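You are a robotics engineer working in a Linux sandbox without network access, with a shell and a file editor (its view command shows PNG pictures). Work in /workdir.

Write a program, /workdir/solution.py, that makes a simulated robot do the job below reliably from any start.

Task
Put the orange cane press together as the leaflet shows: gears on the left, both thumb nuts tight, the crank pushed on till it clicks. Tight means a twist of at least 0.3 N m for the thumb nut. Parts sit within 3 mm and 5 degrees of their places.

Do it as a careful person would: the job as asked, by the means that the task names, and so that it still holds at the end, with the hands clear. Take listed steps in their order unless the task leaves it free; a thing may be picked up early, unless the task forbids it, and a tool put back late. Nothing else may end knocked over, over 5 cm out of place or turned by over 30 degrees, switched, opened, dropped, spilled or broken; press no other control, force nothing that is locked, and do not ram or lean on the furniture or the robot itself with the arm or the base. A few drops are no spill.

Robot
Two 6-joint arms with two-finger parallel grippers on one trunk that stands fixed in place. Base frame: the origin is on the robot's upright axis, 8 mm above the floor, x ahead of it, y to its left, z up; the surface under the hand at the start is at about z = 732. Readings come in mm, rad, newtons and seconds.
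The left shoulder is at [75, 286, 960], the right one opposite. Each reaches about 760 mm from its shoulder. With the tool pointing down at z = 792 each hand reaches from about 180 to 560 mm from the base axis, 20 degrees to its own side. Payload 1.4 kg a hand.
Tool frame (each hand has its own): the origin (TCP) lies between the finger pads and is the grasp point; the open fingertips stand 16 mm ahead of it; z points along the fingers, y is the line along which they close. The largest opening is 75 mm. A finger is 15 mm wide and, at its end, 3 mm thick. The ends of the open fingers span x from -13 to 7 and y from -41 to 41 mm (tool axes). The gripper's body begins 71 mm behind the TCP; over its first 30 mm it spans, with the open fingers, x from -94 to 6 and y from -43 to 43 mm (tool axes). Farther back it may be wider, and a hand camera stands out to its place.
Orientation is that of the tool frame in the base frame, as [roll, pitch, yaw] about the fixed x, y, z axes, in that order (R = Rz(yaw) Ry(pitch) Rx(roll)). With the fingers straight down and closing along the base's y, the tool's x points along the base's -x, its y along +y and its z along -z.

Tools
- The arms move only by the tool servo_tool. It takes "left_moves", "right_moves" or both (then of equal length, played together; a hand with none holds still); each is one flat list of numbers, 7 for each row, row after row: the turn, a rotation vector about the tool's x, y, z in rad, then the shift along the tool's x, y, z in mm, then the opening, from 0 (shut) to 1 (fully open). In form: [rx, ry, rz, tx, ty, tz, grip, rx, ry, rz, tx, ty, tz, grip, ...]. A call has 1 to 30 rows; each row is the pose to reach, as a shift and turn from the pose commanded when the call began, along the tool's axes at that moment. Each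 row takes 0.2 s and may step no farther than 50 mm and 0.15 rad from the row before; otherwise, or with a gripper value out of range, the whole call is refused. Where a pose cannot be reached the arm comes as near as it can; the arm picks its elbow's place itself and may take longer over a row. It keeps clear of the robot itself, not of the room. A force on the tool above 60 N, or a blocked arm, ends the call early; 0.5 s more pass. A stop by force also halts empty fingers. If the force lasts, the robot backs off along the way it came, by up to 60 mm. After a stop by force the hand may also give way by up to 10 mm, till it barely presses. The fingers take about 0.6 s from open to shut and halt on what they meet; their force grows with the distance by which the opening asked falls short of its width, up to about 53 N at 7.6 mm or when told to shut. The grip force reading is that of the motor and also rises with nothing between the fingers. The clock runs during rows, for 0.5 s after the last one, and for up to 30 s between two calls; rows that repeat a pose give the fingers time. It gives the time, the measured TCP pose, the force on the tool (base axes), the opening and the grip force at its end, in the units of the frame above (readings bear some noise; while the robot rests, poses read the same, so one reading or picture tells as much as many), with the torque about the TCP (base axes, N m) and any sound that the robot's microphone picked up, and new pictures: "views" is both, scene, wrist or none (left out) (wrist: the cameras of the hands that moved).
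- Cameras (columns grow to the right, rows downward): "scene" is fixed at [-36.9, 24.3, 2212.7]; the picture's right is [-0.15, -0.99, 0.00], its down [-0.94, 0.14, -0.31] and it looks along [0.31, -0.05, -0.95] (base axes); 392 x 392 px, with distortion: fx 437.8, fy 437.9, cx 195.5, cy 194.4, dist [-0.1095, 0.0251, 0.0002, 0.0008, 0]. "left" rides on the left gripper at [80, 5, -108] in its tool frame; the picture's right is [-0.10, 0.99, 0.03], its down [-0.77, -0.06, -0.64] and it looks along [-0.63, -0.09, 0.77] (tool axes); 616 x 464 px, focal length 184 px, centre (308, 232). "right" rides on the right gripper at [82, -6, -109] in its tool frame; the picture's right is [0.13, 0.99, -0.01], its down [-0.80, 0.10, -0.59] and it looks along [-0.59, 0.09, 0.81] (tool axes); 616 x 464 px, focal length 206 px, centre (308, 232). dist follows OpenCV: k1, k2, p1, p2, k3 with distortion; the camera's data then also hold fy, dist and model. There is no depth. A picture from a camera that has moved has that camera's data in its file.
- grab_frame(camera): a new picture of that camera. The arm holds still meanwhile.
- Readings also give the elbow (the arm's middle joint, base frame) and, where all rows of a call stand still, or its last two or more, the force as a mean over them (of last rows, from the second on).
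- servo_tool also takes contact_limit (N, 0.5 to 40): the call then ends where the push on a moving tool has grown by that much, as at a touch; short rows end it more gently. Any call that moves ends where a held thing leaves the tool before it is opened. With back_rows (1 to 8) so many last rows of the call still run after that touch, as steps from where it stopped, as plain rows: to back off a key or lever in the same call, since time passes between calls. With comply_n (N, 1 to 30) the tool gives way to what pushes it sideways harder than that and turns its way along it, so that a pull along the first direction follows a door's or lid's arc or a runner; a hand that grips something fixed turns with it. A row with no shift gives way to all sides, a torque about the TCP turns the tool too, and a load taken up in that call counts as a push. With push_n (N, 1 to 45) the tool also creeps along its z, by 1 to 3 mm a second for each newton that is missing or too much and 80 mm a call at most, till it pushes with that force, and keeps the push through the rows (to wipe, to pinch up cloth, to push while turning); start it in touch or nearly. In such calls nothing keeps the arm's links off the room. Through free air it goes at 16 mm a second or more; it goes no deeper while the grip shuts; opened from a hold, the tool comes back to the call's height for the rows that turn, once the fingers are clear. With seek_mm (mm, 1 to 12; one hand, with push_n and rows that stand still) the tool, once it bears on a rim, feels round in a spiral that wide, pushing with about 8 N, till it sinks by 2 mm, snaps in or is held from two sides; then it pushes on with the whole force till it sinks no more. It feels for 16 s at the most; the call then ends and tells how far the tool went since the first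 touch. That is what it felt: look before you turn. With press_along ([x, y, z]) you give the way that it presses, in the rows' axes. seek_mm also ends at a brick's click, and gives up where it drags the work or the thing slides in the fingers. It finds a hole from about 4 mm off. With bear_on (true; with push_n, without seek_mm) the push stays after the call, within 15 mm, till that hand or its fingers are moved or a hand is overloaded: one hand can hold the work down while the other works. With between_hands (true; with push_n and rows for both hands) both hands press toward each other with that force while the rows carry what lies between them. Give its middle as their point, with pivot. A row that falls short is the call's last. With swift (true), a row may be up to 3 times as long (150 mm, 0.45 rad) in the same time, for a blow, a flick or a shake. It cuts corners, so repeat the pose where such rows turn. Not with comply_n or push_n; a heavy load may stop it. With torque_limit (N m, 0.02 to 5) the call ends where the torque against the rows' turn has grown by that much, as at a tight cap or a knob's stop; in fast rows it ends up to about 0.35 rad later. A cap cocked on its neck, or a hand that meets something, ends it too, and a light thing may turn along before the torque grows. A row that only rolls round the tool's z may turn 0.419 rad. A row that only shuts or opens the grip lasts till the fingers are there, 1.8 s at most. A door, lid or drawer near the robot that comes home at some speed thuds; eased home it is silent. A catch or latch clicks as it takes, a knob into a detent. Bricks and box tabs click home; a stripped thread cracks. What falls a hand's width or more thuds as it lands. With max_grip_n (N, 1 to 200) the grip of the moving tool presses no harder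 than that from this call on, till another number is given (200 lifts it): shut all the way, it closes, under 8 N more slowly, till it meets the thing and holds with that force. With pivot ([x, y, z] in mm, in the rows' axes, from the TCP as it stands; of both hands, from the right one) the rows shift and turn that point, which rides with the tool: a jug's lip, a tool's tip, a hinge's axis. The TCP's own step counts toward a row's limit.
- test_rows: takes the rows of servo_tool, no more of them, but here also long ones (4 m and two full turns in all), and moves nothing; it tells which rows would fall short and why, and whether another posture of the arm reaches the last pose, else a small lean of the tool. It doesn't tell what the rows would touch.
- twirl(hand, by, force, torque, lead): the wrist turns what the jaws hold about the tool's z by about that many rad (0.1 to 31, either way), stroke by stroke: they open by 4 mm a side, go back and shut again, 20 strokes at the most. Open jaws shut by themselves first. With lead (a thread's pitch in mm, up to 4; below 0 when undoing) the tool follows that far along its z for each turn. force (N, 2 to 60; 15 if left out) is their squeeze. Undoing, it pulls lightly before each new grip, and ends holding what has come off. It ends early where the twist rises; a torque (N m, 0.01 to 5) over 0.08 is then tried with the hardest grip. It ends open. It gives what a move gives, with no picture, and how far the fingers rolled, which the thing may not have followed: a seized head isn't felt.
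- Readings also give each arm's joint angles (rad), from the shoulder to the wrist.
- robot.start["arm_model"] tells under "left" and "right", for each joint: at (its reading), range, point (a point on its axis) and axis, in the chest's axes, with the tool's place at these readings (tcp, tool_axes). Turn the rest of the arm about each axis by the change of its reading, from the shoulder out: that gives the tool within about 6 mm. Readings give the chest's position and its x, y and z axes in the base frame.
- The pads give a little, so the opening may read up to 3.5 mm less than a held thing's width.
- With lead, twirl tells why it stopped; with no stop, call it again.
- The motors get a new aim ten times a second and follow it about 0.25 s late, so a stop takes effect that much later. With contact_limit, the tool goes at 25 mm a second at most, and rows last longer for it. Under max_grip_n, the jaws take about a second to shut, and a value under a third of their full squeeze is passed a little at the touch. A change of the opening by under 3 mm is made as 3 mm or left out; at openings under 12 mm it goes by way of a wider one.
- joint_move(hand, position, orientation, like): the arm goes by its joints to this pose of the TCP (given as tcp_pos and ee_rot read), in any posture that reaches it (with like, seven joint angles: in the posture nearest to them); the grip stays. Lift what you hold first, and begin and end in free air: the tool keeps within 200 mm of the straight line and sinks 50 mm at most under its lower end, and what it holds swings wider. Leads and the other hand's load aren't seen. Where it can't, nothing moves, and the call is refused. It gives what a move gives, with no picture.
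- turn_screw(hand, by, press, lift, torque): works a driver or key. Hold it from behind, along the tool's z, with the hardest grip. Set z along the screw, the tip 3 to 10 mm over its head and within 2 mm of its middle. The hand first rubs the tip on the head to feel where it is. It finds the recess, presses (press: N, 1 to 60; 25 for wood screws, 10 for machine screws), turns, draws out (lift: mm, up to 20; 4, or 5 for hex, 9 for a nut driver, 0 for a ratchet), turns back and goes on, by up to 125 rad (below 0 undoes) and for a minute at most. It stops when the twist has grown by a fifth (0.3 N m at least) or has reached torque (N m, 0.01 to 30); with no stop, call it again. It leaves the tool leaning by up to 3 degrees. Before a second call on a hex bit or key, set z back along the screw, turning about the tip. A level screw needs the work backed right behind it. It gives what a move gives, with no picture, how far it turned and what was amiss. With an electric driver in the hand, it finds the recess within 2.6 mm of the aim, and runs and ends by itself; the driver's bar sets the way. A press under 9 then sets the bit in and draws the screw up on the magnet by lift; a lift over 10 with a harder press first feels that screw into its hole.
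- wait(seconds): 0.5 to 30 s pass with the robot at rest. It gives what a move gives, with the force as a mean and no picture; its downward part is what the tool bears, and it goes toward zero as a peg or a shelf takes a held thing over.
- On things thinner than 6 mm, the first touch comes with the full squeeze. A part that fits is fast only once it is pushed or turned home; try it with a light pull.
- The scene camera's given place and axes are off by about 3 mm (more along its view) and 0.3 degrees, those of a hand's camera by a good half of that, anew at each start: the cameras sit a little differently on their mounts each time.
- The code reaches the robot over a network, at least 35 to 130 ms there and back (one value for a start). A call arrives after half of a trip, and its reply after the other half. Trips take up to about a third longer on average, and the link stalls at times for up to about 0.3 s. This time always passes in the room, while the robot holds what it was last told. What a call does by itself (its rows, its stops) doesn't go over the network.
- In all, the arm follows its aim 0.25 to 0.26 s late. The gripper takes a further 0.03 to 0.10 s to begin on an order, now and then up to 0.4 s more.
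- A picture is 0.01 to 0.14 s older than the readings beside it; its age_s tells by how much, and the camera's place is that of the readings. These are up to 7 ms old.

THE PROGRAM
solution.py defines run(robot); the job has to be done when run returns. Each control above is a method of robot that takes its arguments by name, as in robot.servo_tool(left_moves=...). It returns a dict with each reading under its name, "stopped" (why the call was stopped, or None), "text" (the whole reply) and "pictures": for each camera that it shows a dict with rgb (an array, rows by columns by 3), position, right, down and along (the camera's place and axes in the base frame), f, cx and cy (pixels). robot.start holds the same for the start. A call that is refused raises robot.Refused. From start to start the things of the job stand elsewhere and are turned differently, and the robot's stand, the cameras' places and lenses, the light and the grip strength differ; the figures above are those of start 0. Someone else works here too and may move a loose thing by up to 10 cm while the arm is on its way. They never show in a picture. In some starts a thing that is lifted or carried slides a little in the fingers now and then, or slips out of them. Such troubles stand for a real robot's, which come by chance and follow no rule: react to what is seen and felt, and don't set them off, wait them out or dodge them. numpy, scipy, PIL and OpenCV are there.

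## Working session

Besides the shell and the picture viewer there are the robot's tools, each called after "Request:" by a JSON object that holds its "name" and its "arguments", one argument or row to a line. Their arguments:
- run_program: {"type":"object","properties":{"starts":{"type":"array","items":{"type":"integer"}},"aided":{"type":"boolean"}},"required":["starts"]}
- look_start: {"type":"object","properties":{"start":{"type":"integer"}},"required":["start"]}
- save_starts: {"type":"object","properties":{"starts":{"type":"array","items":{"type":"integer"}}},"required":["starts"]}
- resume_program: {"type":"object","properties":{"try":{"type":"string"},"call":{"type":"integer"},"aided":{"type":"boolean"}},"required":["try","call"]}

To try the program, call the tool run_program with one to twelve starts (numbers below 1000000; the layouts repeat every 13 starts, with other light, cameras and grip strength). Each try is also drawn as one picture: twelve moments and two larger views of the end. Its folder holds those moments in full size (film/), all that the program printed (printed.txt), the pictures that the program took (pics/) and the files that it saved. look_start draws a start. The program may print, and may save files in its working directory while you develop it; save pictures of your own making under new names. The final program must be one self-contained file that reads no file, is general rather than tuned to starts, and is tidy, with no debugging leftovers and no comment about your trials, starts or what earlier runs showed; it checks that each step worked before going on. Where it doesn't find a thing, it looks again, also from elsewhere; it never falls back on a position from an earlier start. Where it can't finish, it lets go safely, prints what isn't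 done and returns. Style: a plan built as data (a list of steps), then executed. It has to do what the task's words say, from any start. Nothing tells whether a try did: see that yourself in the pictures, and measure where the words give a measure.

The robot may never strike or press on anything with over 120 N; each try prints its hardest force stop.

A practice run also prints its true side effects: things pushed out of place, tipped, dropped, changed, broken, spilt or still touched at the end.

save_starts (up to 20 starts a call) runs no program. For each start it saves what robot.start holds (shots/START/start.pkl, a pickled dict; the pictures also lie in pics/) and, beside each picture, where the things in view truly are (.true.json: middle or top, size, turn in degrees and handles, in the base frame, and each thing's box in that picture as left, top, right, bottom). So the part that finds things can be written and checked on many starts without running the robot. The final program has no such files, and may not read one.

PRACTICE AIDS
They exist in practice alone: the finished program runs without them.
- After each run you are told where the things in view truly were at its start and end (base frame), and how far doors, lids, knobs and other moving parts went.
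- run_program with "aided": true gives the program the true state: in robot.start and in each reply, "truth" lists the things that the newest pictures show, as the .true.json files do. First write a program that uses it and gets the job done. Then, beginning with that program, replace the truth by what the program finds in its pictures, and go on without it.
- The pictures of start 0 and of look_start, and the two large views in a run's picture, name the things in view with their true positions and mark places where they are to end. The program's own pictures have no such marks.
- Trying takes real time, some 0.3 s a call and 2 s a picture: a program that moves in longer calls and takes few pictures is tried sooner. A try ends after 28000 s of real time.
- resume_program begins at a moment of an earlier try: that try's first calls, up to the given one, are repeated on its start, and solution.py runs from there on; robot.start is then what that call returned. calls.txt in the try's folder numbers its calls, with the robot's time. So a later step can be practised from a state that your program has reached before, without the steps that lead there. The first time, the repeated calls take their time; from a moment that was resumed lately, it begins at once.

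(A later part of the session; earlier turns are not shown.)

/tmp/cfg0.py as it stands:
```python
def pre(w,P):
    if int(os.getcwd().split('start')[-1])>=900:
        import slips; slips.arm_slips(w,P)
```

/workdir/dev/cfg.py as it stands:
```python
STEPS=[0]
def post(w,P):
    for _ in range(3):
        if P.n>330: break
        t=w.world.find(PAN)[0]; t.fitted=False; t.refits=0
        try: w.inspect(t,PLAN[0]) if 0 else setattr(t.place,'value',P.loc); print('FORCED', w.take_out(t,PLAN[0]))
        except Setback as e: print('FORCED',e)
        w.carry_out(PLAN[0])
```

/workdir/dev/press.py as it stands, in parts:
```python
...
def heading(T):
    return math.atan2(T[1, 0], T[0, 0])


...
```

```bash
cd /workdir && cp /tmp/cfg0.py dev/cfg.py && python3 dev/build.py && cat > /tmp/unused.py <<'E'
import ast,sys,collections
src=open('/workdir/dev/press.py').read()
t=ast.parse(src)
uses=collections.Counter()
for n in ast.walk(t):
    if isinstance(n,ast.Name) and isinstance(n.ctx,ast.Load): uses[n.id]+=1
    if isinstance(n,ast.Attribute) and isinstance(n.ctx,ast.Load): uses[n.attr]+=1
    if isinstance(n,ast.Constant) and isinstance(n.value,str): uses[n.value]+=1
for n in ast.walk(t):
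    if isinstance(n,(ast.FunctionDef,ast.ClassDef)) and not uses[n.name] and not n.name.startswith('__'): print('def',n.name,n.lineno)
    if isinstance(n,ast.Name) and isinstance(n.ctx,ast.Store) and not uses[n.id] and n.id!='_': print('name',n.id,n.lineno)
    if isinstance(n,ast.Attribute) and isinstance(n.ctx,ast.Store) and not uses[n.attr]: print('attr',n.attr,n.lineno)
    if isinstance(n,(ast.Import,ast.ImportFrom)):
        for a in n.names:
            nm=(a.asname or a.name).split('.')[0]
            if not uses[nm]: print('import',nm)
for f in ast.walk(t):
    if isinstance(f,ast.FunctionDef):
        loads={n.id for n in ast.walk(f) if isinstance(n,ast.Name) and isinstance(n.ctx,ast.Load)}
        st={n.id for n in ast.walk(f) if isinstance(n,ast.Name) and isinstance(n.ctx,ast.Store)}
        for a in f.args.args:
            if a.arg not in loads and a.arg!='self': print('arg',f.name,a.arg,f.lineno)
        for s in st-loads:
            if s!='_': print('local',f.name,s,f.lineno)
E
python3 /tmp/unused.py; cat src/p3_vision.py
```

```text
def heading 83
def run 2380
arg let_go thing 2077
arg let_go pose 2077
arg take_out step 2145
# --------------------------------------------------------------------------------------- vision

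RANDOM = np.random.default_rng(0)


def ramp(values, no, yes):
    """-1 at `no` and before it, +1 at `yes` and beyond it."""
    return np.clip((values - no) / (yes - no), 0, 1) * 2 - 1


def sample(image, uv):
    """The image's values at the places uv (rows of pixel pairs); zero outside of it."""
    return cv2.remap(image, np.clip(uv, -9, 9999).astype(np.float32), None, cv2.INTER_LINEAR)


class View:
    """One picture with its lens. `pose` is a function, as the camera's place is learnt over time."""

    def __init__(self, picture, pose, unknowns, blockers):
        self.rgb, self.pose, self.unknowns, self.blockers = picture["rgb"], pose, unknowns, blockers
        self.focal = np.array([picture["f"], picture.get("fy", picture["f"])])
        self.centre = np.array([picture["cx"], picture["cy"]]) - 0.5
        self.distortion = picture.get("dist")
        self.size = self.rgb.shape[:2]
        fine = cv2.resize(np.sqrt(self.rgb.astype(np.float32) + 8) * 16, None, fx=2, fy=2, interpolation=cv2.INTER_CUBIC)
        self.fine = fine = cv2.GaussianBlur(fine, (0, 0), 1.0)
        gx, gy = cv2.Sobel(fine, -1, 1, 0, scale=0.25), cv2.Sobel(fine, -1, 0, 1, scale=0.25)
        self.tensor = np.dstack([(gx * gx - gy * gy).mean(2), 2 * (gx * gy).mean(2)])
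        self.grain = math.sqrt(np.median(norm(self.tensor[::7, ::7])))
        self.faint = 2.0 + 2.5 * self.grain
        self.edge_maps, self.colour_maps = {}, {}

    def project(self, points):
        p = points[..., :2] / np.maximum(points[..., 2:], 1)
        if self.distortion is not None:
            k1, k2, p1, p2, k3 = self.distortion
            x, y = p[..., 0], p[..., 1]
            r = np.minimum(x * x + y * y, 1.5)
            gain = 1 + r * (k1 + r * (k2 + r * k3))
            p = np.stack([x * gain + 2 * p1 * x * y + p2 * (r + 2 * x * x),
                          y * gain + 2 * p2 * x * y + p1 * (r + 2 * y * y)], -1)
        return p * self.focal + self.centre

    def contains(self, uv):
        return ((uv > 2) & (uv < np.array(self.size[::-1]) - 3)).all(-1)

    def cover(self, bodies):
        """The pixels that these (shape, pose) pairs fill."""
        mask = np.zeros(self.size, np.uint8)
        to_camera = inv(self.pose())
        for shape, T in bodies:
            for hull in shape.hulls:
                points = apply(to_camera @ T, hull.points)
                ahead, behind = points[points[:, 2] >= 5], points[points[:, 2] < 5, None]
                cuts = ahead + (behind - ahead) * (5 - ahead[:, 2:]) / (behind - ahead)[..., 2:]
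                if len(ahead):
                    uv = self.project(np.vstack([ahead, cuts.reshape(-1, 3)]))
                    cv2.fillConvexPoly(mask, cv2.convexHull(np.clip(uv, -2e4, 2e4).round().astype(np.int32)), 1)
        return mask

    def learn_colours(self, table):
        """Rates each pixel for each colour, against the grey of the pixels that should be table."""
        level = np.log(cv2.GaussianBlur(self.rgb.astype(np.float32), (0, 0), 0.6) + 10)
        small, table = level[2::4, 2::4], table[2::4, 2::4] > 0
        if table.sum() < 50:
            table = small.mean(2) > np.median(small)
        warmth = small[..., 0] - small[..., 2]
        table &= np.abs(warmth - np.percentile(warmth[table], 30, method="nearest")) < 0.12
        local = np.median(small[table], 0)
        for limit, reach in ((0.5, 14), (0.2, 7)):
            weight = (table & (np.abs((small - local).mean(2)) < limit)).astype(np.float32)
            total, share = (cv2.GaussianBlur(a, (0, 0), reach) for a in (weight[..., None] * small, weight))
            local = (total + 0.01 * local) / (share[..., None] + 0.01)
        r, g, b = np.moveaxis(level - cv2.resize(local, self.size[::-1]), 2, 0)
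        light = (r + g + b) / 3
        warm, red = ramp(r - b, 0.25, 0.6), ramp((r - g) / np.maximum(r - b, 0.1), 0.5, 0.7)
        tint = np.maximum(np.abs(r - b), np.abs(r - g))
        rough = np.sqrt(cv2.resize(norm(self.tensor), self.size[::-1], interpolation=cv2.INTER_AREA)) / self.faint
        maps = {"warm": warm, "red": np.minimum(warm, red), "yellow": np.minimum(warm, -red),
                "green": ramp(g - np.maximum(r, b), 0.05, 0.25), "blue": ramp(b - np.maximum(r, g), 0.1, 0.35),
                "dark": np.minimum(ramp(light, -0.25, -0.6), ramp(tint, 0.9, 0.5)),
                "white": np.min([ramp(light, -0.9, -0.45), ramp(tint, 0.7, 0.35),
                                 np.maximum(ramp(light, -0.1, 0.25), ramp(r - b, -0.04, 0.09))], 0),
                "print": ramp(cv2.GaussianBlur(rough, (0, 0), 3), 0.6, 1.6),
                "table": np.min([ramp(np.abs(light), 0.3, 0.08), ramp(tint, 0.25, 0.08), ramp(rough, 2.0, 0.8)], 0)}
        self.colour_maps = {name: np.round(127 * (rating + 1)).astype(np.uint8) for name, rating in maps.items()}

    def colour(self, name, uv):
        return sample(self.colour_maps[name], uv) / 127 - 1

    def edge_map(self, blur):
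        """Thinned edges as vectors of twice their normal's angle, spread over `blur` pixels."""
        if blur not in self.edge_maps:
            tensor = cv2.resize(self.tensor, self.size[::-1], interpolation=cv2.INTER_AREA)
            power = norm(tensor) + 1e-6
            thinned = tensor * ((power / cv2.dilate(power, np.ones((3, 3))))**2 / (power + self.faint**2))[..., None]
            self.edge_maps[blur] = cv2.GaussianBlur(thinned, (0, 0), blur) * math.hypot(1.1, 1.5 * blur)
        return self.edge_maps[blur]

    def edge_pixels(self, C, edges):
        """Places, unit normals and lengths in the picture of edge pieces with the pose C in the camera."""
        uv = self.project(apply(C, edges[:, 0]))
        along = self.project(apply(C, edges[:, 0] + 0.1 * edges[:, 1])) - uv
        return uv, unit(along[:, ::-1] * (-1, 1)), 10 * norm(along)

    def nearest_edges(self, uv, normals, reach):
        """Distance to the likeliest edge along each normal, and how clear that edge is (0 to 1)."""
        steps = np.arange(-reach - 1, reach + 1.01, 0.5)
        across = (uv[:, None] + steps[:, None] * normals[:, None]) * 2 + 0.5
        profile = np.mean([sample(self.fine, across + normals[:, None, ::-1] * (k, -k)) for k in np.linspace(-4.8, 4.8, 5)], 0)
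        parallel = np.maximum((unit(sample(self.tensor, across[:, 1:-1])) * doubled(normals)[:, None]).sum(2), 0)
        strength = norm(profile[:, 2:] - profile[:, :-2]) / math.sqrt(3)
        before, at, after, steps = strength[:, :-2], strength[:, 1:-1], strength[:, 2:], steps[2:-2]
        clear = ((at >= before) & (at > after)) * parallel[:, 1:-1]**2 * at**2 / (at**2 + (0.6 + self.grain)**2)
        best = np.arange(len(uv)), (clear * at**0.3 * np.exp(-(steps / reach)**2)).argmax(1)
        before, at, after, clear = before[best], at[best], after[best], clear[best]
        return steps[best[1]] + 0.25 * (clear > 0) * (before - after) / np.minimum(before - 2 * at + after, -1e-6), clear


def doubled(normals):
    return np.stack([normals[..., 0]**2 - normals[..., 1]**2, 2 * normals[..., 0] * normals[..., 1]], -1)


def in_sight(eye, points, bodies):
    """Which points no body hides from the eye. Bodies are (shape, pose, margin)."""
    free = np.ones(len(points), bool)
    rays, lengths = unit(points - eye), norm(points - eye)
    for shape, T, margin in bodies:
        middle = apply(T, [shape.centre])[0] - eye
        passing = norm(middle - np.clip(rays @ middle, 0, lengths)[:, None] * rays)
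        i = np.flatnonzero(free & (passing < 1.1 * shape.radius + 2 * margin))
        if len(i):
            local = apply(inv(T), np.vstack([eye, points[i]]))
            free[i] = ~shape.hides(local[0], local[1:], margin)
    return free


class Outline:
    """What a view should show of a shape near one pose. It rates poses near that one."""

    def __init__(self, view, shape, C, bodies=(), most=150, open_pixels=None):
        self.view, self.open_pixels = view, open_pixels
        eye = origin(inv(C))
        edges, (points, squarely, colours) = shape.edges_seen(eye, most), shape.faces_seen(eye, 80)
        _, normals, lengths = view.edge_pixels(C, edges)
        shown, tinted = (in_sight(np.zeros(3), apply(C, p), bodies) & (apply(C, p)[:, 2] > 20) for p in (edges[:, 0], points))
        lengths = np.minimum(lengths, 3 * np.median(lengths)) * edges[:, 4, 2] if len(edges) else lengths
        self.edges, self.normals = edges[shown], doubled(normals[shown])
        self.length = lengths.sum() + 1e-9
        self.edge_weights = lengths[shown] / self.length
        self.points, self.colours = points[tinted], colours[tinted]
        self.point_weights = squarely[tinted] / (squarely.sum() + 1e-9)
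        self.pixels_per_mm = view.focal[0] / max(30, apply(C, [shape.centre])[0, 2])

    def usable(self, uv):
        return self.view.contains(uv) * (1 if self.open_pixels is None else sample(self.open_pixels, uv))

    def share(self, C):
        """The part of the outline that is in sight."""
        if len(self.edges) < 8:
            return 0.0
        return float(self.usable(self.view.project(apply(C[None], self.edges[:, 0])))[0] @ self.edge_weights)

    def rate(self, poses, blur):
        """Evidence for each pose in the camera: about 1 if all fits, below 0 if little does."""
        if len(self.edges) < 8:
            return np.zeros(len(poses))
        uv = self.view.project(apply(poses, self.edges[:, 0]))
        match = np.clip((sample(self.view.edge_map(blur), uv) * self.normals).sum(2), 0, 1)
        return ((1.6 * match - 0.2) * self.usable(uv)) @ self.edge_weights + 0.5 * self.rate_colours(poses, 0.3)

    def rate_colours(self, poses, par):
        rating = np.zeros(len(poses))
        for name in np.unique(self.colours):
            uv = self.view.project(apply(poses, self.points[self.colours == name]))
            rating += ((self.view.colour(name, uv) - par) * self.usable(uv)) @ self.point_weights[self.colours == name]
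        return rating

    def hits(self, C):
        """The pixels along the outline, and how well each lies on an edge."""
        uv, normals, _ = self.view.edge_pixels(C, self.edges)
        offsets, clear = self.view.nearest_edges(uv, normals, 1.5)
        slack = self.edges[:, 4, 1] * self.pixels_per_mm
        return uv, clear * np.exp(-offsets**2 / (1.6 + 2 * slack**2)) * self.usable(uv[None])[0]

    def verdict(self, C):
        """The part of the outline that lies right on edges, less a share for wrong colours."""
        return (self.hits(C)[1] @ self.edge_weights + 0.3 * min(self.rate_colours(C[None], 0)[0], 0)) / (self.share(C) + 0.03)


def blur_for(pixels):
    return 4 if pixels > 9 else 2 if pixels > 3 else 1


def search(rate, covariance, reach, count=300):
    """The twist with the best rating, found by drawing from a Gaussian that narrows round the best.

    `rate` takes twists and their scatter in mm; `reach` turns rad into mm.
    """
    root = np.linalg.cholesky(covariance + 1e-12 * np.eye(6))
    scatter = norm(norm(root) * np.repeat([1, reach / 2], 3))
    draws = np.vstack([np.zeros(6), 1.3 * RANDOM.normal(size=(2 * count, 6))])
    for width in (0.5, 0.3, 0.17, 0.1, 0.05):
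        merit = rate(draws @ root.T, 2 * width * scatter) - 0.004 * norm(draws)**2
        best = draws[np.argsort(-merit)[:max(2, int(count * width / 8))]]
        draws = np.vstack([best, best[RANDOM.integers(len(best), size=count)] + width * RANDOM.normal(size=(count, 6))])
    return root @ best[0]


def fit_edges(view, edges, C, start, prior, reaches=(3, 3, 2, 2, 1.5, 1.5)):
    """Refines a twist and a change of scale on the edges; gives them with their covariance."""
    def posed(v):
        return C @ twist(v[:6]) @ scaling(1 + v[6])

    v, stiffness = start, inv(prior)
    for reach in reaches:
        uv, normals, lengths = view.edge_pixels(posed(v), edges)
        offsets, clear = view.nearest_edges(uv, normals, reach)
        moved = view.project(apply(np.array([posed(v + 1e-5 * e) for e in np.eye(7)]), edges[:, 0]))
        slope = ((moved - uv) * normals).sum(2) / 1e-5
        slack = edges[:, 4, 1] * view.focal[0] / apply(posed(v), edges[:, 0])[:, 2]
        weights = clear * view.contains(uv) * np.minimum(lengths, 6) / 8 / ((0.15 * reach + 0.2)**2 + slack**2)
        weights /= 1 + offsets**2 / ((0.3 * reach)**2 + slack**2)
        covariance = inv(stiffness + slope * weights @ slope.T)
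        v = v + covariance @ (slope @ (weights * offsets) - stiffness @ v)
    return v, covariance
```

```bash
cd /workdir && grep -n -A3 "def heading" src/p1_geometry.py; grep -n "heading" src/*.py dev/harness.py dev/sm.py dev/fin.py | head -20; sed -n 1,30p dev/harness.py; sed -n 2070,2085p dev/press.py; sed -n 2140,2165p dev/press.py
```

```text
83:def heading(T):
84-    return math.atan2(T[1, 0], T[0, 0])
85-
86-
src/p1_geometry.py:83:def heading(T):
dev/harness.py:36:    trace(Planner,'best_grip',lambda r,p,t,*a,**k:r and f'{r[0].side} at {origin(t.pose()).round()} turn {heading(inv(t.pose())@r[1]@inv(r[2]))/DEG:.0f} tilt {math.acos(-r[1][2,2])/DEG:.0f}')
from dv import *
import traceback,json
class Proxy:
    def __init__(s,r): s.r=r; s.start=r.start; s.Refused=r.Refused; s.n=0; s.L=[]; s.truth=None; s.clock=0; s.k=0; s.swung=0; s.last=-9; s.rs=[]
    def __getattr__(s,name):
        def f(**k):
            s.n+=1; o=getattr(s.r,name)(**k); s.L.append((s.n,name,k,{a:b for a,b in o.items() if a!='pictures'}))
            if o.get('truth') and o.get('pictures'): s.truth=o['truth']
            for c,p in (o.get('pictures') or {}).items():
                os.makedirs('raw',exist_ok=True); cv2.imwrite(f'raw/{s.n}.png',p['rgb'][...,::-1]); json.dump({a:np.array(b).tolist() for a,b in p.items() if a!='rgb'},open(f'raw/{s.n}.json','w'))
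            s.clock=o.get('clock',s.clock)
            for l in o['text'].split('\n'):
                if any(x in l.lower() for x in('sound','heard','click','thud','crack')) or l.startswith('stopped') and 'grew' not in l and 'touch' not in l: print(f'   [{s.n}] !!',l[:200])
            return o
        return f
def install(P,cfg):
    tk=Arm.take
    def take(h,r): tk(h,r); h.force=np.array(r[h.side+'_wrist_force']); h.moment=np.array(r[h.side+'_moment'])
    Arm.take=take
    def trace(cls,name,fmt):
        f=getattr(cls,name)
        def g(*a,**k):
            n=P.n; r=f(*a,**k); t=fmt(r,*a,**k)
            if t: print(f'  [{n}-{P.n}] {name}',t)
            return r
        setattr(cls,name,g)
    def fs(r,h,goal,within,point=np.eye(4),axes=np.eye(4),*a,**k): return f'{r:.1f} '+str((np.kron(np.eye(2),inv(axes[:3,:3]))@difference(h.pose()@point,goal)*np.repeat([1,1/DEG],3)).round(1))+f' F{h.force.round()}'
    trace(Hand,'settle',fs)
    trace(Hand,'grip',lambda r,h,o,*a,**k:f'{o:.0f} -> {h.width}')
    trace(Hand,'weigh',lambda r,h,*a:h.weight and f'{h.weight:.2f} +-{h.weight_variance**.5:.2f} F{h.force.round()}')

    def way_left(self, thing, step):
        """How far a thing is from its seat along the way in, going by its foremost corner."""
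        world, corners = self.world, thing.kind.shape.corners
        now = apply(world.sized(inv(world.frame.pose()) @ thing.pose(), -1), corners)
        return (now @ step.direction).min() - (apply(step.seat, corners) @ step.direction).min()

    def let_go(self, hand, thing, pose):
        hand.release(12)

    def shove_home(self, hand, thing, pose):
        """Lets the pan go on its near stop; the fingertip outside it shoves it off, so that it drops between the stops."""
        frame = self.world.frame.pose()
        hand.settle(pose, tolerance(1.2, 0.5, 1.2, (0.6, 2, 0.5)), thing.place.value, frame)
        start = hand.pose()
        hand.release(18)
                break
        thing.fitted = True
        hand.release(12)
        self.leave(hand, thing, step, -50 * hand.pose()[:3, 2])

    def take_out(self, thing, step):
        """Takes a thing out of the frame as it was put in. Tells whether the fingers can get at it."""
        hand, approach, way, grip, width = thing.last_hold
        tool = thing.pose() @ approach
        if np.isinf(Room(self.world, hand, thing).crowding(tool, way, width + 6)):
            return False
        self.go(hand, raised(tool, way), opening_for(width))
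        self.look(hand)
        self.seize(hand, thing, thing.pose() @ approach, way, grip, width)
        hand.slide(raised(tool, way))
        return True

    def ease_in(self, pan, step):
        """Nudges a pan that rests on a stop, so that it drops between the stops. If it is amiss otherwise, it is taken out."""
        world = self.world
        x, _, z, _, pitch, _ = difference(pan.place.value, world.sized(step.seat))
        way = (math.copysign(17, pitch - x * DEG / 2) - x) * world.frame.pose()[:3, 0]
        on_stop = z < 9 and (abs(x) > step.within[0] or z > step.within[2] or abs(pitch) > step.within[4])
        choice = on_stop and best_hook(world, pan, way)
        if not choice:
            return self.take_out(pan, step)
```

```bash
cd /workdir && cat src/p9_work.py
```

```text
# ------------------------------------------------------------------------------------- the work

SURVEY = ((-15, 340, 1020, 5), (5, 430, 1060, 28), (35, 420, 1060, 25), (55, 350, 1020, 5))
MOST_MOVES, MOST_REFITS = 30, 6
TIGHT, FIRM, EMPTY = 0.5, 5, 0.9
GROPING = np.array([0.6 * math.sqrt(k) * turn("z", 2.4 * k)[:2, 0] for k in range(36)])


class Worker:
    """Looks, moves and fetches things. `out` lists the hands that are not parked, in the order in which they came."""

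    def __init__(self, robot):
        self.robot, self.belief = robot, Filter()
        self.hands = [Hand(robot, side, self.belief) for side in SIDES]
        self.world = World(self.belief, self.hands, robot.start["pictures"]["scene"])
        self.hands[0].partner, self.hands[1].partner = self.hands[::-1]
        self.out, self.surveys = [], 0

    def scene(self):
        return self.world.scene_view(self.robot.grab_frame(camera="scene")["pictures"]["scene"])

    def begin(self):
        """Lifts both arms and swings them aside."""
        for hand in self.hands:
            hand.rest_here()
            lifted, parked = hand.q - (0, 0.35, 0, 0, 0, 0), stance(hand.side, *PARKED)
            hand.glide([lifted, np.r_[parked[0], lifted[1:]], parked], opening=FULL_OPENING)
            hand.rest_here()

    def look_around(self):
        """Views of the whole table from all cameras, each time from slightly other places."""
        self.park()
        views, change = [self.scene()], (0, 10, -10)[self.surveys % 3] * np.array([1, 0, -1, 0])
        self.surveys += 1
        for hand in self.hands:
            for place in SURVEY + change:
                hand.glide([stance(hand.side, *place)], opening=FULL_OPENING)
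                views.insert(1, self.world.hand_view(hand, hand.picture()))
            hand.glide([stance(hand.side, *place) for place in (SURVEY[2], SURVEY[1], PARKED)])
        return views

    def survey(self, extra=()):
        """Finds the frame, and the parts that are not known yet or no longer where they were."""
        world, views = self.world, self.look_around()

        def rating(thing):
            return max(world.observe(view, thing) for view in views) if thing else UNSEEN

        untouched = world.frame is None
        if untouched:
            world.frame = world.discover(views[:1] if self.surveys == 1 else views, FRAME, (np.abs(AREA_X - 480) < 230) & (np.abs(AREA_Y) < 350))
            if rating(world.frame) < LIKELY:
                world.things, world.frame = [], None
                raise Setback("the frame is not seen")
            world.find_table_top(views)
        else:
            for thing in [thing for thing in [world.frame] + world.loose_things() if rating(thing) < LIKELY and thing.kind.grips]:
                world.forget(thing)
        wanted = ON_THE_TABLE + extra
        for kind in wanted:
            if len(world.find(kind)) < wanted.count(kind):
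                thing = world.discover(views, kind, world.table_top * world.trust, kind.rests + kind.falls * (not untouched))
                if thing and rating(thing) < (SURE if kind in extra else UNSEEN):
                    world.forget(thing)
                elif thing:
                    thing.has_fallen = not untouched
                    thing.doubt = NO_DOUBT * thing.pose()[2, 2] * (1 if untouched else 0.25)
            if kind is BLUE and untouched:
                world.find_rest(views)

    def travel(self, hand, q, opening=None):
        """Takes a hand to a posture by a clear way. Fingers that have no room to open do so at its end."""
        room = Room(self.world, hand, beside=[hand.partner.q])
        if opening and opening > hand.width + 1 and room.arm_clearance(hand.q, opening)[0] < 8:
            self.travel(hand, q)
            return hand.grip(opening)
        route = [hand.q, *room.route(q, hand.width if opening is None else opening)]
        hand.glide(route[1:], 35 if hand.opening else 14, opening)
        hand.weigh(route[-2])

    def go(self, hand, tool, opening=None, alone=True):
        """Takes a hand to a tool pose; if it is to be alone, the other one makes room first."""
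        if alone:
            self.park(but=hand)
        self.out += [hand] * (hand not in self.out)
        self.travel(hand, hand.joints(tool), opening)

    def park(self, but=None):
        while self.out not in ([], [but]):
            self.travel(self.out[-1], stance(self.out[-1].side, *PARKED))
            self.out.pop()

    def look(self, hand, subject=None):
        """Takes a picture with a hand's camera and learns from the things near it, but for the subject."""
        world = self.world
        view = world.hand_view(hand, hand.picture())
        hand.forget_views()
        world.take_bearings(view, hand)
        for thing in world.loose_things():
            if thing is not subject and norm(origin(thing.pose() - view.pose())) < 330:
                self.belief.loosen(thing.place, world.lying(thing.place.value, 0.7, 0.02))
                world.observe(view, thing, 0.5)
        return view

    def watch(self, hand, thing, beside=None):
        """Takes a hand to where its camera sees a thing well, alone or beside the other one at these postures."""
        hand.tried.append(best_view(self.world, hand, thing, beside))
        self.go(hand, hand.tried[-1], FULL_OPENING, not beside)

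    def look_at_load(self, thing, afresh=False):
        """Sees how a thing sits in the fingers, as it may have slid; `afresh`, also which way up it is."""
        views = [self.look(hand, thing) for hand in self.out[::-1]]
        if not self.world.track(views, thing, twist_spread((0.4, 0.1, 0.4), (0.004, 0.012, 0.004), inv(thing.place.value))):
            raise Setback(f"the {thing.kind.name} is not seen in the fingers")
        if afresh and self.world.proves_flipped(views[0], thing):
            raise Setback(f"the {thing.kind.name} is the other way up")

    def make_sure(self, hand, thing, tool):
        """Looks whether a thing is still at its place. Gives a tool pose at the thing, set right by that look."""
        world, grip = self.world, inv(thing.pose()) @ tool
        if world.confirm(self.look(hand, thing), thing) < LIKELY:
            world.trust[around(thing.pose(), 30)] *= 0.6
            world.forget(thing)
            raise Setback(f"the {thing.kind.name} is gone")
        if np.abs(difference(thing.pose() @ grip, tool) / tolerance(15, 15, 15, 14)).max() > 1:
            raise Setback(f"the {thing.kind.name} is not where it was")
        return thing.pose() @ grip

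    def drag(self, thing, hand, tool, way):
        """Moves a thing that cannot be gripped where it lies, with the fingertips on top of it."""
        hand.tried.append(tool)
        self.go(hand, raised(tool, 40 * Z), 0)
        hand.rake(self.make_sure(hand, thing, tool), way, 5)
        place = raised(thing.place.value, way)
        self.belief.reset(thing.place, place, self.world.lying(place, 10, 0.2))
        self.world.confirm(self.look(hand, thing), thing)

    def seize(self, hand, thing, tool, way, grip, width):
        """Comes down a way to a tool pose at a thing and shuts the fingers on it."""
        opening = opening_for(width)
        hand.glide(hand.line(hand.pose(), raised(tool, 40 * unit(way))), 12, opening)
        hand.glide(hand.line(hand.pose(), raised(tool, 5 * Z)), 4, contact_limit=1.5 * LIGHT_TOUCH)
        if norm(origin(hand.pose() - tool)) < 22:
            hand.settle(raised(tool, 4 * Z), tolerance(1.5, 1.5, 4, 2), tries=4)
            hand.settle(tool, tolerance(2, 2, 1.3, 2.5), tries=5)
        arrived = np.abs(difference(hand.pose(), tool) / tolerance(6, 6, 6.5, 7)).max() < 1
        if arrived:
            hand.grip(0)
        if not max(EMPTY, width - 3.5) < hand.width < width + 1.5:
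            hand.grip(opening)
            hand.slide(raised(tool, way))
            raise Setback(f"the fingers {'missed' if arrived else 'did not get to'} the {thing.kind.name}")
        place = twist(untwist(inv(hand.pose()) @ tool) * (1, 0, 1, 0, 1, 0)) @ inv(grip)
        self.world.hand_over(thing, hand, place, twist_spread((2.5, 0.7, 2.5), (0.015, 0.02, 0.015), inv(place)))
        hand.bear(thing.kind.weight, apply(place, [thing.kind.balance])[0])

    def pick(self, thing, planner):
        """Takes a thing from the table."""
        choice = planner.best_grip(thing, self.out[:1])
        if choice is None:
            return self.drag(thing, *planner.best_pull(thing))
        hand, tool, grip, width = choice
        hand.tried.append(tool)
        above = raised(tool, way_out(tool))
        self.go(hand, above, FULL_OPENING if Room(self.world, hand).crowding(above, 0 * Z, FULL_OPENING) < 0.5 else opening_for(width))
        self.seize(hand, thing, self.make_sure(hand, thing, tool), way_out(tool), grip, width)
        thing.home, thing.grip, thing.last_hold = thing.pose(), inv(thing.place.value), None
        hand.slide(raised(hand.pose(), way_out(tool)))

    def lay(self, hand, thing, spot, pose):
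        """Lowers the held thing to a pose below it, by touch, and lets it drop onto the spot."""
        world = self.world
        hand.feel(between(hand.pose(), pose @ inv(thing.place.value), 2))
        place = shift(*origin(thing.pose() - pose)[:2]) @ inv(world.table.pose()) @ spot
        hand.release(20)
        world.hand_over(thing, world.table, place, world.lying(place, 3, 0.08))
        hand.slide(raised(hand.pose(), way_out(hand.pose())))

    def set_down(self, hand, thing, spot, tool):
        pose, corners = tool @ thing.place.value, self.world.scale * thing.kind.shape.corners
        pose = shift(z=apply(spot, corners)[:, 2].min() - apply(pose, corners)[:, 2].min()) @ pose
        self.go(hand, raised(pose, 45 * Z) @ inv(thing.place.value))
        self.look_at_load(thing)
        hand.feel(between(hand.pose(), raised(pose, 10 * Z) @ inv(thing.place.value), 4))
        if hand.settle(raised(pose, 7 * Z), tolerance(4, 4, 4, 1.5), thing.place.value, tries=3) > 2.5:
            self.world.trust[around(spot, 30)] *= 0.9
            hand.slide(raised(hand.pose(), 30 * Z))
            raise Setback("something lies in the way")
        self.lay(hand, thing, spot, pose)

    def put_back(self, thing):
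        """Lays the held thing where it was taken from."""
        thing.place.value = inv(thing.grip)
        self.go(thing.carrier, raised(thing.home, way_out(thing.home @ thing.grip)) @ thing.grip)
        self.lay(thing.carrier, thing, thing.home, thing.home)

    def enter(self, hand, thing, step, release):
        """Brings the held thing into the mouth of its seat; if it meets the rim, tries a little aside.

        Gives its poses on the way in, by the way that is left.
        """
        world, mouth = self.world, step.entry

        def on_way(left, aside=0.0):
            way = max(left - step.drops[release], 0) * step.direction + aside
            return world.frame.pose() @ world.sized(raised(step.releases[release], way))

        tools = np.array([on_way(left) for left in (0, step.entry, step.entry + step.hover)]) @ inv(thing.place.value)
        hand.tried.append(tools[0])
        self.go(hand, tools[-1])
        with contextlib.suppress(Setback):
            margins = np.array([15 * Z, 20 * SIDES[hand.side] * Y, -50 * tools[0, :3, 2]])
            self.watch(hand.partner, thing, list(hand.joints(raised(tools[:, None], margins).reshape(-1, 4, 4))))
        self.look_at_load(thing, afresh=True)
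        for aside in step.play * GROPING[:step.tries] @ [X, np.cross(X, step.direction)]:
            hand.slide(*(on_way(mouth + spare, aside) @ inv(thing.place.value) for spare in (12, 9)))
            axes = world.frame.pose()[:3, :3]
            turns, tangent = hand.arc(axes @ step.direction, thing.place.value)
            axes += np.outer(tangent - axes @ step.direction, step.direction)
            for _ in range(3):
                self.look_at_load(thing)
                before = thing.pose()
                miss = hand.settle(raised(on_way(mouth, aside), 7 * tangent), step.aim, thing.place.value, axes)
                if miss < 1 and norm(origin(thing.pose() - before)) < 6:
                    break
            for beyond in (0, 6):
                hand.swing(turns * (step.entry - step.probe - beyond - self.way_left(thing, step)))
                depth = step.entry - self.way_left(thing, step)
                if depth > 0.7 * step.probe:
                    return on_way
            mouth = step.entry - np.clip(depth - 3, -2.5, 2.5)
        hand.slide(on_way(step.entry + step.hover) @ inv(thing.place.value))
        raise Setback(f"the {thing.kind.name} did not find its way in")

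    def way_left(self, thing, step):
        """How far a thing is from its seat along the way in, going by its foremost corner."""
        world, corners = self.world, thing.kind.shape.corners
        now = apply(world.sized(inv(world.frame.pose()) @ thing.pose(), -1), corners)
        return (now @ step.direction).min() - (apply(step.seat, corners) @ step.direction).min()

    def let_go(self, hand, thing, pose):
        hand.release(12)

    def shove_home(self, hand, thing, pose):
        """Lets the pan go on its near stop; the fingertip outside it shoves it off, so that it drops between the stops."""
        frame = self.world.frame.pose()
        hand.settle(pose, tolerance(1.2, 0.5, 1.2, (0.6, 2, 0.5)), thing.place.value, frame)
        start = hand.pose()
        hand.release(18)
        tips = np.sort(apply(inv(frame) @ start, box(3, hand.width / 2, [2 * PAD]))[:, 0])
        goal = raised(start, frame[:3, :3] @ (-PAN_EDGE * self.world.scale - tips[1], 0, 3))
        for beyond, within in ((-9, 3), (-2, 1.2), (4, 1.5)):
            hand.settle(raised(goal, beyond * frame[:3, 0]), tolerance(within, 0.8, 2, 1.5), axes=frame, tries=4)
        hand.glide(hand.line(goal, raised(goal, 3 * Z - 6 * frame[:3, 0])), 12, hand.width + 6)

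    def leave(self, hand, thing, step, way):
        self.world.hand_over(thing, self.world.frame, self.world.sized(step.seat), twist_spread(1.5, 0.03))
        hand.slide(raised(hand.pose(), way))

    def lower_in(self, hand, thing, step, release):
        """Lowers the held thing into its seat and lets it go. It is lined up anew at each stop and where it snags."""
        drop, grip = step.drops[release], inv(thing.place.value)
        way, left_at = (step.entry + step.hover - drop) * Z, inv(step.seat) @ raised(step.releases[release], step.retake - drop * Z)
        thing.last_hold = thing.last_hold or (hand, self.world.sized(left_at) @ grip, way, grip, hand.width)
        on_way, stops, snags = self.enter(hand, thing, step, release), [*step.stops, drop], 0
        while snags < 3:
            hand.feel(between(hand.pose(), on_way(stops[0]) @ inv(thing.place.value), 3))
            left = self.way_left(thing, step) + 2
            if left > stops[0] + 8:
                snags, stops[-1] = snags + 1, step.drops.max()
            else:
                left = stops.pop(0)
                if not stops:
                    step.let_go(self, hand, thing, on_way(drop))
                    return self.leave(hand, thing, step, way)
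            with contextlib.suppress(Setback):
                self.look_at_load(thing)
            hand.settle(on_way(left), tolerance(0.8, 0.7, 2.5, 1.0), thing.place.value, self.world.frame.pose(), 5)
        hand.slide(on_way(step.entry + step.hover) @ inv(thing.place.value))
        raise Setback(f"the {thing.kind.name} did not go in")

    def push_on(self, hand, thing, step, release):
        """Slides the held crank onto its shaft and pushes ever harder till it clicks.

        A light pull tries it; then light pushes bring the roller back to the middle of its play.
        """
        def left_after(*forces):
            for force in forces:
                hand.push(force * inwards, hub)
            return self.way_left(thing, step)

        on_way, clicks = self.enter(hand, thing, step, release), hand.clicks
        inwards, hub = -self.world.frame.pose()[:3, :3] @ step.direction, thing.place.value
        for force, (x, z) in zip(range(3, 60, 3), np.vstack([0 * GROPING[:6], 6 * GROPING])):
            if hand.clicks == clicks and (force < 10 or self.way_left(thing, step) < 6):
                hand.push(force * inwards, hub @ shift(x, 0, z))
        innermost, pulled = left_after(10, 4, 0), left_after(-3, -4)
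        if hand.clicks == clicks or pulled > 11:
            hand.feel(between(hand.pose(), on_way(step.entry + step.hover) @ inv(hub), 4))
            if self.way_left(thing, step) > step.entry:
                raise Setback(f"the {thing.kind.name} did not click")
        for force in np.arange(1.2, 6, 0.2):
            if left_after(force, 0) < innermost + 0.6 * ROLLER_PLAY:
                break
        thing.fitted = True
        hand.release(12)
        self.leave(hand, thing, step, -50 * hand.pose()[:3, 2])

    def take_out(self, thing, step):
        """Takes a thing out of the frame as it was put in. Tells whether the fingers can get at it."""
        hand, approach, way, grip, width = thing.last_hold
        tool = thing.pose() @ approach
        if np.isinf(Room(self.world, hand, thing).crowding(tool, way, width + 6)):
            return False
        self.go(hand, raised(tool, way), opening_for(width))
        self.look(hand)
        self.seize(hand, thing, thing.pose() @ approach, way, grip, width)
        hand.slide(raised(tool, way))
        return True

    def ease_in(self, pan, step):
        """Nudges a pan that rests on a stop, so that it drops between the stops. If it is amiss otherwise, it is taken out."""
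        world = self.world
        x, _, z, _, pitch, _ = difference(pan.place.value, world.sized(step.seat))
        way = (math.copysign(17, pitch - x * DEG / 2) - x) * world.frame.pose()[:3, 0]
        on_stop = z < 9 and (abs(x) > step.within[0] or z > step.within[2] or abs(pitch) > step.within[4])
        choice = on_stop and best_hook(world, pan, way)
        if not choice:
            return self.take_out(pan, step)
        hand, hook = choice[0], inv(pan.pose()) @ choice[1]
        self.go(hand, raised(pan.pose() @ hook, 40 * Z), 0)
        self.look(hand)
        hand.settle(raised(pan.pose() @ hook, 40 * Z), tolerance(1.5, 1.5, 4, 2), tries=4)
        hand.rake(pan.pose() @ hook, way, 1.5)
        return True

    def inspect(self, thing, step):
        """Looks for a thing on the way to its seat, from ever more sides if in doubt. Tells whether it is seen to sit amiss."""
        world, seat, errors = self.world, self.world.sized(step.seat), []
        places = raised(seat, np.vstack([np.arange(0, step.entry, 7)[:, None] * step.direction, *step.astray]))
        for count, hand in enumerate(2 * sorted(self.hands, key=lambda hand: hand not in self.out[:1]), 1):
            with contextlib.suppress(Setback):
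                self.watch(hand, thing)
                if world.locate([self.look(hand, thing)], thing, places, lambda _: spread(step.slack)) >= LIKELY:
                    errors.append(difference(thing.place.value, seat))
            seen = 2 * len(errors) >= count
            if seen and count >= step.looks and np.abs(np.median(errors, 0) / step.within).max() < 1:
                return False
        if seen:
            thing.place.value = displaced(seat, np.median(errors, 0))
        else:
            self.survey((thing.kind,))
            if len(world.find(thing.kind)) > ON_THE_TABLE.count(thing.kind):
                world.forget(thing)
                raise Setback(f"the {thing.kind.name} has fallen out")
        return seen

    def check_seat(self, thing, step):
        """Makes sure that a thing has come to its seat, and mends that if not."""
        thing.amiss = self.inspect(thing, step)
        thing.refits += thing.amiss
        if thing.amiss and thing.refits <= MOST_REFITS and step.mend(self, thing, step):
            raise Setback(f"the {thing.kind.name} did not sit right")
        self.world.hand_over(thing, self.world.frame, self.world.sized(step.seat), twist_spread(0.5, 0.01))
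        thing.fitted = True

    def screw_down(self, nut, step):
        """Turns a nut down its stud, stroke by stroke, till it sits on the plate and is firm.

        Each stroke in a row that is soon stopped adds to its firmness; one that stalls or shows the twist, once more.
        A nut that has had twice its turns is as firm as the pads can make it.
        """
        world, seat = self.world, self.world.sized(step.seat)
        hand, stroke = best_stroke(world, world.frame.pose() @ seat, nut)
        world.hand_over(nut, world.frame, raised(seat, THREAD_LENGTH * Z), twist_spread((0.4, 0.4, 4), (0.01, 0.01, 0.2)))
        hand.tried.append(nut.pose() @ stroke[0])
        self.go(hand, raised(hand.tried[-1], way_out(hand.tried[-1], 35)), opening_for(NUT_WIDTH))
        firmness = misses = 0
        for _ in range(round(4 * math.pi * THREAD_LENGTH / THREAD_PITCH / STROKE_STEP / (len(stroke) - 1))):
            self.belief.loosen(nut.place, twist_spread((0, 0, 1), (0, 0, 0.1)))
            misses += world.observe(self.look(hand, nut), nut) < LIKELY
            height = max(0, (nut.place.value - seat)[2, 3])
            if firmness >= FIRM or misses > 3:
                break
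            tools = world.frame.pose() @ raised(seat, height * Z) @ stroke
            hand.slide(tools[0])
            if hand.settle(tools[0], tolerance(2, 2, 1.5, 3), tries=6) > 3:
                break
            hand.grip(0)
            gripped, before = abs(hand.width - NUT_WIDTH * world.scale) < 4, hand.pose()
            stopped = gripped and not hand.rub(tools[1:], 5 * (height > 6), torque_limit=TIGHT)
            turned = difference(before, hand.pose())[5] / DEG if stopped else np.inf
            signs = int(turned < 38) + int(turned < 11 or -hand.torque[2] > 0.8 * TIGHT)
            firmness = firmness + signs if signs else 0
            misses += 2 * (not gripped)
            hand.grip(opening_for(NUT_WIDTH))
            path = hand.joints(tools)
            hand.glide(path[norm(path - hand.q).argmin()::-1], 50)
        else:
            firmness = FIRM
        hand.slide(raised(hand.pose(), way_out(hand.pose(), 35)))
        nut.fitted = firmness >= FIRM and height < 3
        if not nut.fitted:
            self.inspect(nut, step)
            raise Setback("the nut did not go down tight")

    def advance(self, step, planner):
        """Does the next thing that the step needs. Tells whether the step is done."""
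        world = self.world
        parts = [thing for thing in world.find(step.kind) if not thing.fitted]
        if not parts:
            raise Setback(f"no {step.kind.name} is seen")
        thing = min(parts, key=lambda part: (part.carrier is world.table, norm(origin(part.pose() - world.frame.pose()))))
        if thing.carrier is world.table:
            self.pick(thing, planner)
        elif thing.carrier is world.frame:
            step.finish(self, thing, step)
        else:
            try:
                self.look_at_load(thing, afresh=True)
                release, spot = planner.best_place(thing)
            except Setback:
                self.put_back(thing)
                raise
            if spot is None:
                step.fit(self, thing.carrier, thing, step, release)
            else:
                self.set_down(thing.carrier, thing, *spot)
        return thing.fitted

    def held_things(self):
        return [thing for thing in self.world.things if thing.carrier in self.hands]

    def take_stock(self, step, in_doubt):
        """Looks for what has slipped from the fingers, and over the table if in doubt or if no part for the step is known."""
        world, seat = self.world, self.world.sized(step.seat)
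        for thing in self.held_things():
            if thing.carrier.opening or thing.carrier.width <= EMPTY:
                thing.carrier.release(12)
                if thing.last_hold and norm(origin(world.frame.pose() @ seat - thing.pose())[:2]) < 30:
                    world.hand_over(thing, world.frame, seat, twist_spread(1.5, 0.03))
                    self.inspect(thing, step)
                else:
                    world.forget(thing)
                    self.survey()
        if (in_doubt and not self.held_things()) or all(thing.fitted for thing in world.find(step.kind)):
            self.survey()

    def carry_out(self, step):
        planner, in_a_row = None, 0
        for hand in self.hands:
            hand.tried.clear()
        for _ in range(MOST_MOVES):
            try:
                self.take_stock(step, in_a_row % 3 == 2)
                planner = planner or Planner(self.world, step)
                if self.advance(step, planner):
                    return True
                in_a_row = 0
            except (Setback, self.robot.Refused) as setback:
                in_a_row += 1
                print(f"{step.title}: {setback}")
        for thing in self.held_things():
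            with contextlib.suppress(Setback, self.robot.Refused):
                self.put_back(thing)
        return False


# ------------------------------------------------------------------------------------- the plan

@dataclass(eq=False)
class Step:
    """One part to fit. It comes to its `seat` in the frame against `direction`, and meets its guides `entry` before.

    It is lined up there within `aim`, held in one of the `attitudes`, and let go one of the `drops` short of the seat.
    Then it is looked for along that way and at the places `astray` from the seat.
    """
    title: str
    kind: Kind
    seat: np.ndarray
    attitudes: np.ndarray
    entry: float
    aim: np.ndarray
    play: float
    hover: float = 38
    drops: tuple = (0,)
    direction: tuple = (0, 0, 1)
    stops: tuple = ()
    shove: float = 0
    retake: tuple = (0, 0, 0)
    within: tuple = tuple(tolerance(4, 4, 5, 7))
    slack: tuple = tuple(tolerance(1.5, 1.5, 2.5, 2.3))
    looks: int = 1
    astray: tuple = ()
    probe: float = 8
    tries: int = 12
    fit: callable = Worker.lower_in
    let_go: callable = Worker.let_go
    finish: callable = Worker.check_seat
    mend: callable = Worker.take_out

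    def __post_init__(self):
        self.direction = np.array(self.direction, float)
        which, self.drops = grid(np.arange(len(self.attitudes)), self.drops)
        self.releases = raised(self.seat @ self.attitudes[which], self.drops[:, None] * self.direction)


EITHER_WAY = turn("z", np.array([0, math.pi]))
FAR_EDGE_UP = np.vstack([shift(-PAN_EDGE - 6) @ turn("y", -tilt * DEG) @ shift(PAN_EDGE) @ EITHER_WAY for tilt in (25, 30, 35, 40)])


def bearing_steps(kind, height, drops):
    return [Step(f"{side} {kind.name}", kind, shift(0, -SIDES[side] * CHEEK_Y, height), EITHER_WAY, POST_TOP - height,
                 tolerance(0.9, 0.45, 3.5, (1.8, 1.8, 1.0)), 1.0, drops=drops) for side in SIDES]


def roller_step(kind, height):
    return Step(kind.name, kind, shift(z=height), turn("y", ANY_TURN), POST_TOP + 22 - height, tolerance(2.5, 1.5, 5, 1.5), 2.0, 30, (1, 5), stops=(30,))


def nut_step(side):
    seat = shift(SIDES[side] * STUD_X, -SIDES[side] * CHEEK_Y, POST_TOP + PLATE_THICKNESS)
    return Step(f"{side} thumb nut", NUT, seat, turn("z", ANY_TURN), STUD_TOP - seat[2, 3], tolerance(0.4, 0.4, 3.5, (1.5, 1.5, 8)), 0.8, 25,
                (THREAD_LENGTH,), finish=Worker.screw_down)


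PLAN = [
    Step("juice pan", PAN, shift(z=BASE_TOP), FAR_EDGE_UP, POST_TOP - BASE_TOP - 9, tolerance(3.0, 1.2, 5, 1.5), 2.0, 25,
         (7,), stops=(60, 16), probe=14, shove=20, retake=(13, 0, 3), let_go=Worker.shove_home, mend=Worker.ease_in,
         astray=tuple((side * x, 0, 3.5) for side in (-1, 1) for x in range(11, 60, 7)),
         slack=tolerance(2.5, 1.5, 0.8, (0.6, 2.3, 2.3)), within=tolerance(3.2, 1.3, 1.5, (4, 1.7, 4)), looks=4),
    *bearing_steps(BRASS, SLOT_FOOT, (24, 32, 40, 48, 56, 64)),
    roller_step(GREEN, GREEN_AXIS),
    *bearing_steps(WHITE, GREEN_AXIS, (0, 8, 16, 24, 56)),
    roller_step(BLUE, BLUE_AXIS),
    *bearing_steps(BLACK, BLUE_AXIS, (8, 14)),
    Step("top plate", PLATE, shift(z=POST_TOP), EITHER_WAY, STUD_TOP - POST_TOP, tolerance(0.55, 0.55, 3, (1.3, 1.3, 0.4)), 1.2, 25),
    *map(nut_step, SIDES),
    Step("crank", CRANK, shift(0, 18 - BLUE_END, BLUE_AXIS + 2), turn("y", np.arange(-90, 91, 15) * DEG), 18,
         tolerance(0.4, 3.5, 0.4, (1.2, 5, 1.2)), 1.0, 25, direction=(0, -1, 0), probe=15, tries=36, fit=Worker.push_on),
]


def run(robot):
    worker = Worker(robot)
    with contextlib.suppress(Setback, robot.Refused):
        worker.begin()
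    undone = list(itertools.dropwhile(worker.carry_out, PLAN))
    with contextlib.suppress(Setback, robot.Refused):
        worker.park()
    faults = [thing.kind.name for thing in worker.world.things if thing.fitted and thing.amiss] + [step.title for step in undone]
    print("Not done: " + ", ".join(faults) if faults else "The press is put together.")
```

```bash
cd /workdir && cat dev/dv.py | head -20; python3 - <<'E'
p='src/p1_geometry.py'; s=open(p).read()
a="def heading(T):\n    return math.atan2(T[1, 0], T[0, 0])\n\n\n"
assert a in s; open(p,'w').write(s.replace(a,''))
open('dev/dv.py','a').write("\ndef heading(T):\n    return math.atan2(T[1, 0], T[0, 0])\n")
p='src/p9_work.py'; s=open(p).read()
a='''    It is lined up there within `aim`, held in one of the `attitudes`, and let go one of the `drops` short of the seat.
    Then it is looked for along that way and at the places `astray` from the seat.
'''
b='''    It is lined up there within `aim`, held in one of the `attitudes`, and let go one of the `drops` short of the seat,
    with room for a `shove`. Then it is looked for along that way and at the places `astray` from the seat, give or take
    `slack`; if it is not `within` these limits of the seat, that is mended.
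'''
assert a in s; open(p,'w').write(s.replace(a,b))
E
python3 dev/build.py && cp dev/press.py solution.py && python3 /tmp/unused.py; python3 -c "import solution; print(len(solution.PLAN))"; head -40 solution.py; grep -n "open(\|import \|print(" solution.py; cp -r src dev/src_056
```

```text
import types,io,press,pickle,glob,time,sys,os
os.environ['OPENBLAS_NUM_THREADS']='1'
from press import *
np.set_printoptions(precision=2,suppress=True,linewidth=200)
def draw(view,items,sc=2,crop=None,size=None,up=True):
    im=cv2.resize((255*(view.rgb[...,::-1]/255.)**0.8).astype(np.uint8),None,fx=sc,fy=sc,interpolation=cv2.INTER_CUBIC); first=None
    for k,it in enumerate(items):
        sh,T=it[:2]; C=inv(view.pose())@T; e=sh.edges_seen(origin(inv(C)),2000); P=apply(C,e[:,0])
        if len(it)>2 and isinstance(it[2],list): P=P[in_sight(np.zeros(3),P,it[2])]
        uv=view.project(P); uv=uv[(P[:,2]>10)&view.contains(uv)]
        if first is None: first=uv
        for p in uv: cv2.circle(im,tuple(np.round(((p+.5)*sc-.5)*16).astype(int)),12,(255,0,255) if k==0 else (255,255,0),-1,cv2.LINE_AA,4)
    if crop and len(first):
        c=(first.min(0)+first.max(0))/2; r=max((first.max(0)-first.min(0)).max()/2+crop,25)
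        im=cv2.warpAffine(im,np.array([[1,0,(r-c[0])*sc],[0,1,(r-c[1])*sc]]),(int(2*r*sc),)*2)
    if size: im=cv2.resize(im,size,interpolation=cv2.INTER_AREA)
    return np.ascontiguousarray(im[::-1,::-1]) if view.distortion is None and up else im
def mont(ims,cols,f='/workdir/pics/m.png'):
    ims=list(ims)
    while len(ims)%cols: ims.append(ims[0]*0)
def run 2377
arg let_go thing 2073
arg let_go pose 2073
arg take_out step 2141
13
"""Puts the cane press together with two soft arms.

Every thing is a small solid model. One Kalman filter fits these models to the edges in the
pictures and so learns where the things are and how far the arms' readings are off. A planner
picks hand and grip for each part, and the steps of PLAN (at the end) are carried out and checked.
Lengths are in mm and angles in rad. Poses are 4 x 4 matrices, single or stacked.
"""
import contextlib
import functools
import itertools
import math
import re
from dataclasses import dataclass

import cv2
import numpy as np
from scipy.sparse.csgraph import dijkstra
from scipy.spatial import ConvexHull
from scipy.spatial.transform import Rotation

cv2.setNumThreads(1)

# ------------------------------------------------------------------------------------- geometry

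DEG = math.pi / 180
X, Y, Z = np.eye(3)


def norm(v):
    return np.linalg.norm(v, axis=-1)


def unit(v):
    return v / np.maximum(norm(v), 1e-9)[..., None]


def shift(x=0.0, y=0.0, z=0.0):
    """The pose that shifts by x, y and z."""
    p = np.stack(np.broadcast_arrays(x, y, z), -1)
    T = np.zeros(p.shape[:-1] + (4, 4)) + np.eye(4)
8:import contextlib
9:import functools
10:import itertools
11:import math
12:import re
13:from dataclasses import dataclass
15:import cv2
16:import numpy as np
17:from scipy.sparse.csgraph import dijkstra
18:from scipy.spatial import ConvexHull
19:from scipy.spatial.transform import Rotation
1150:            self.trust[depth_in(1 - self.footprint(leaflet)) < 45] = 0.4
1152:    def footprint(self, thing):
1697:            bare &= 1 - world.footprint(other)
2294:                print(f"{step.title}: {setback}")
2385:    print("Not done: " + ", ".join(faults) if faults else "The press is put together.")
```

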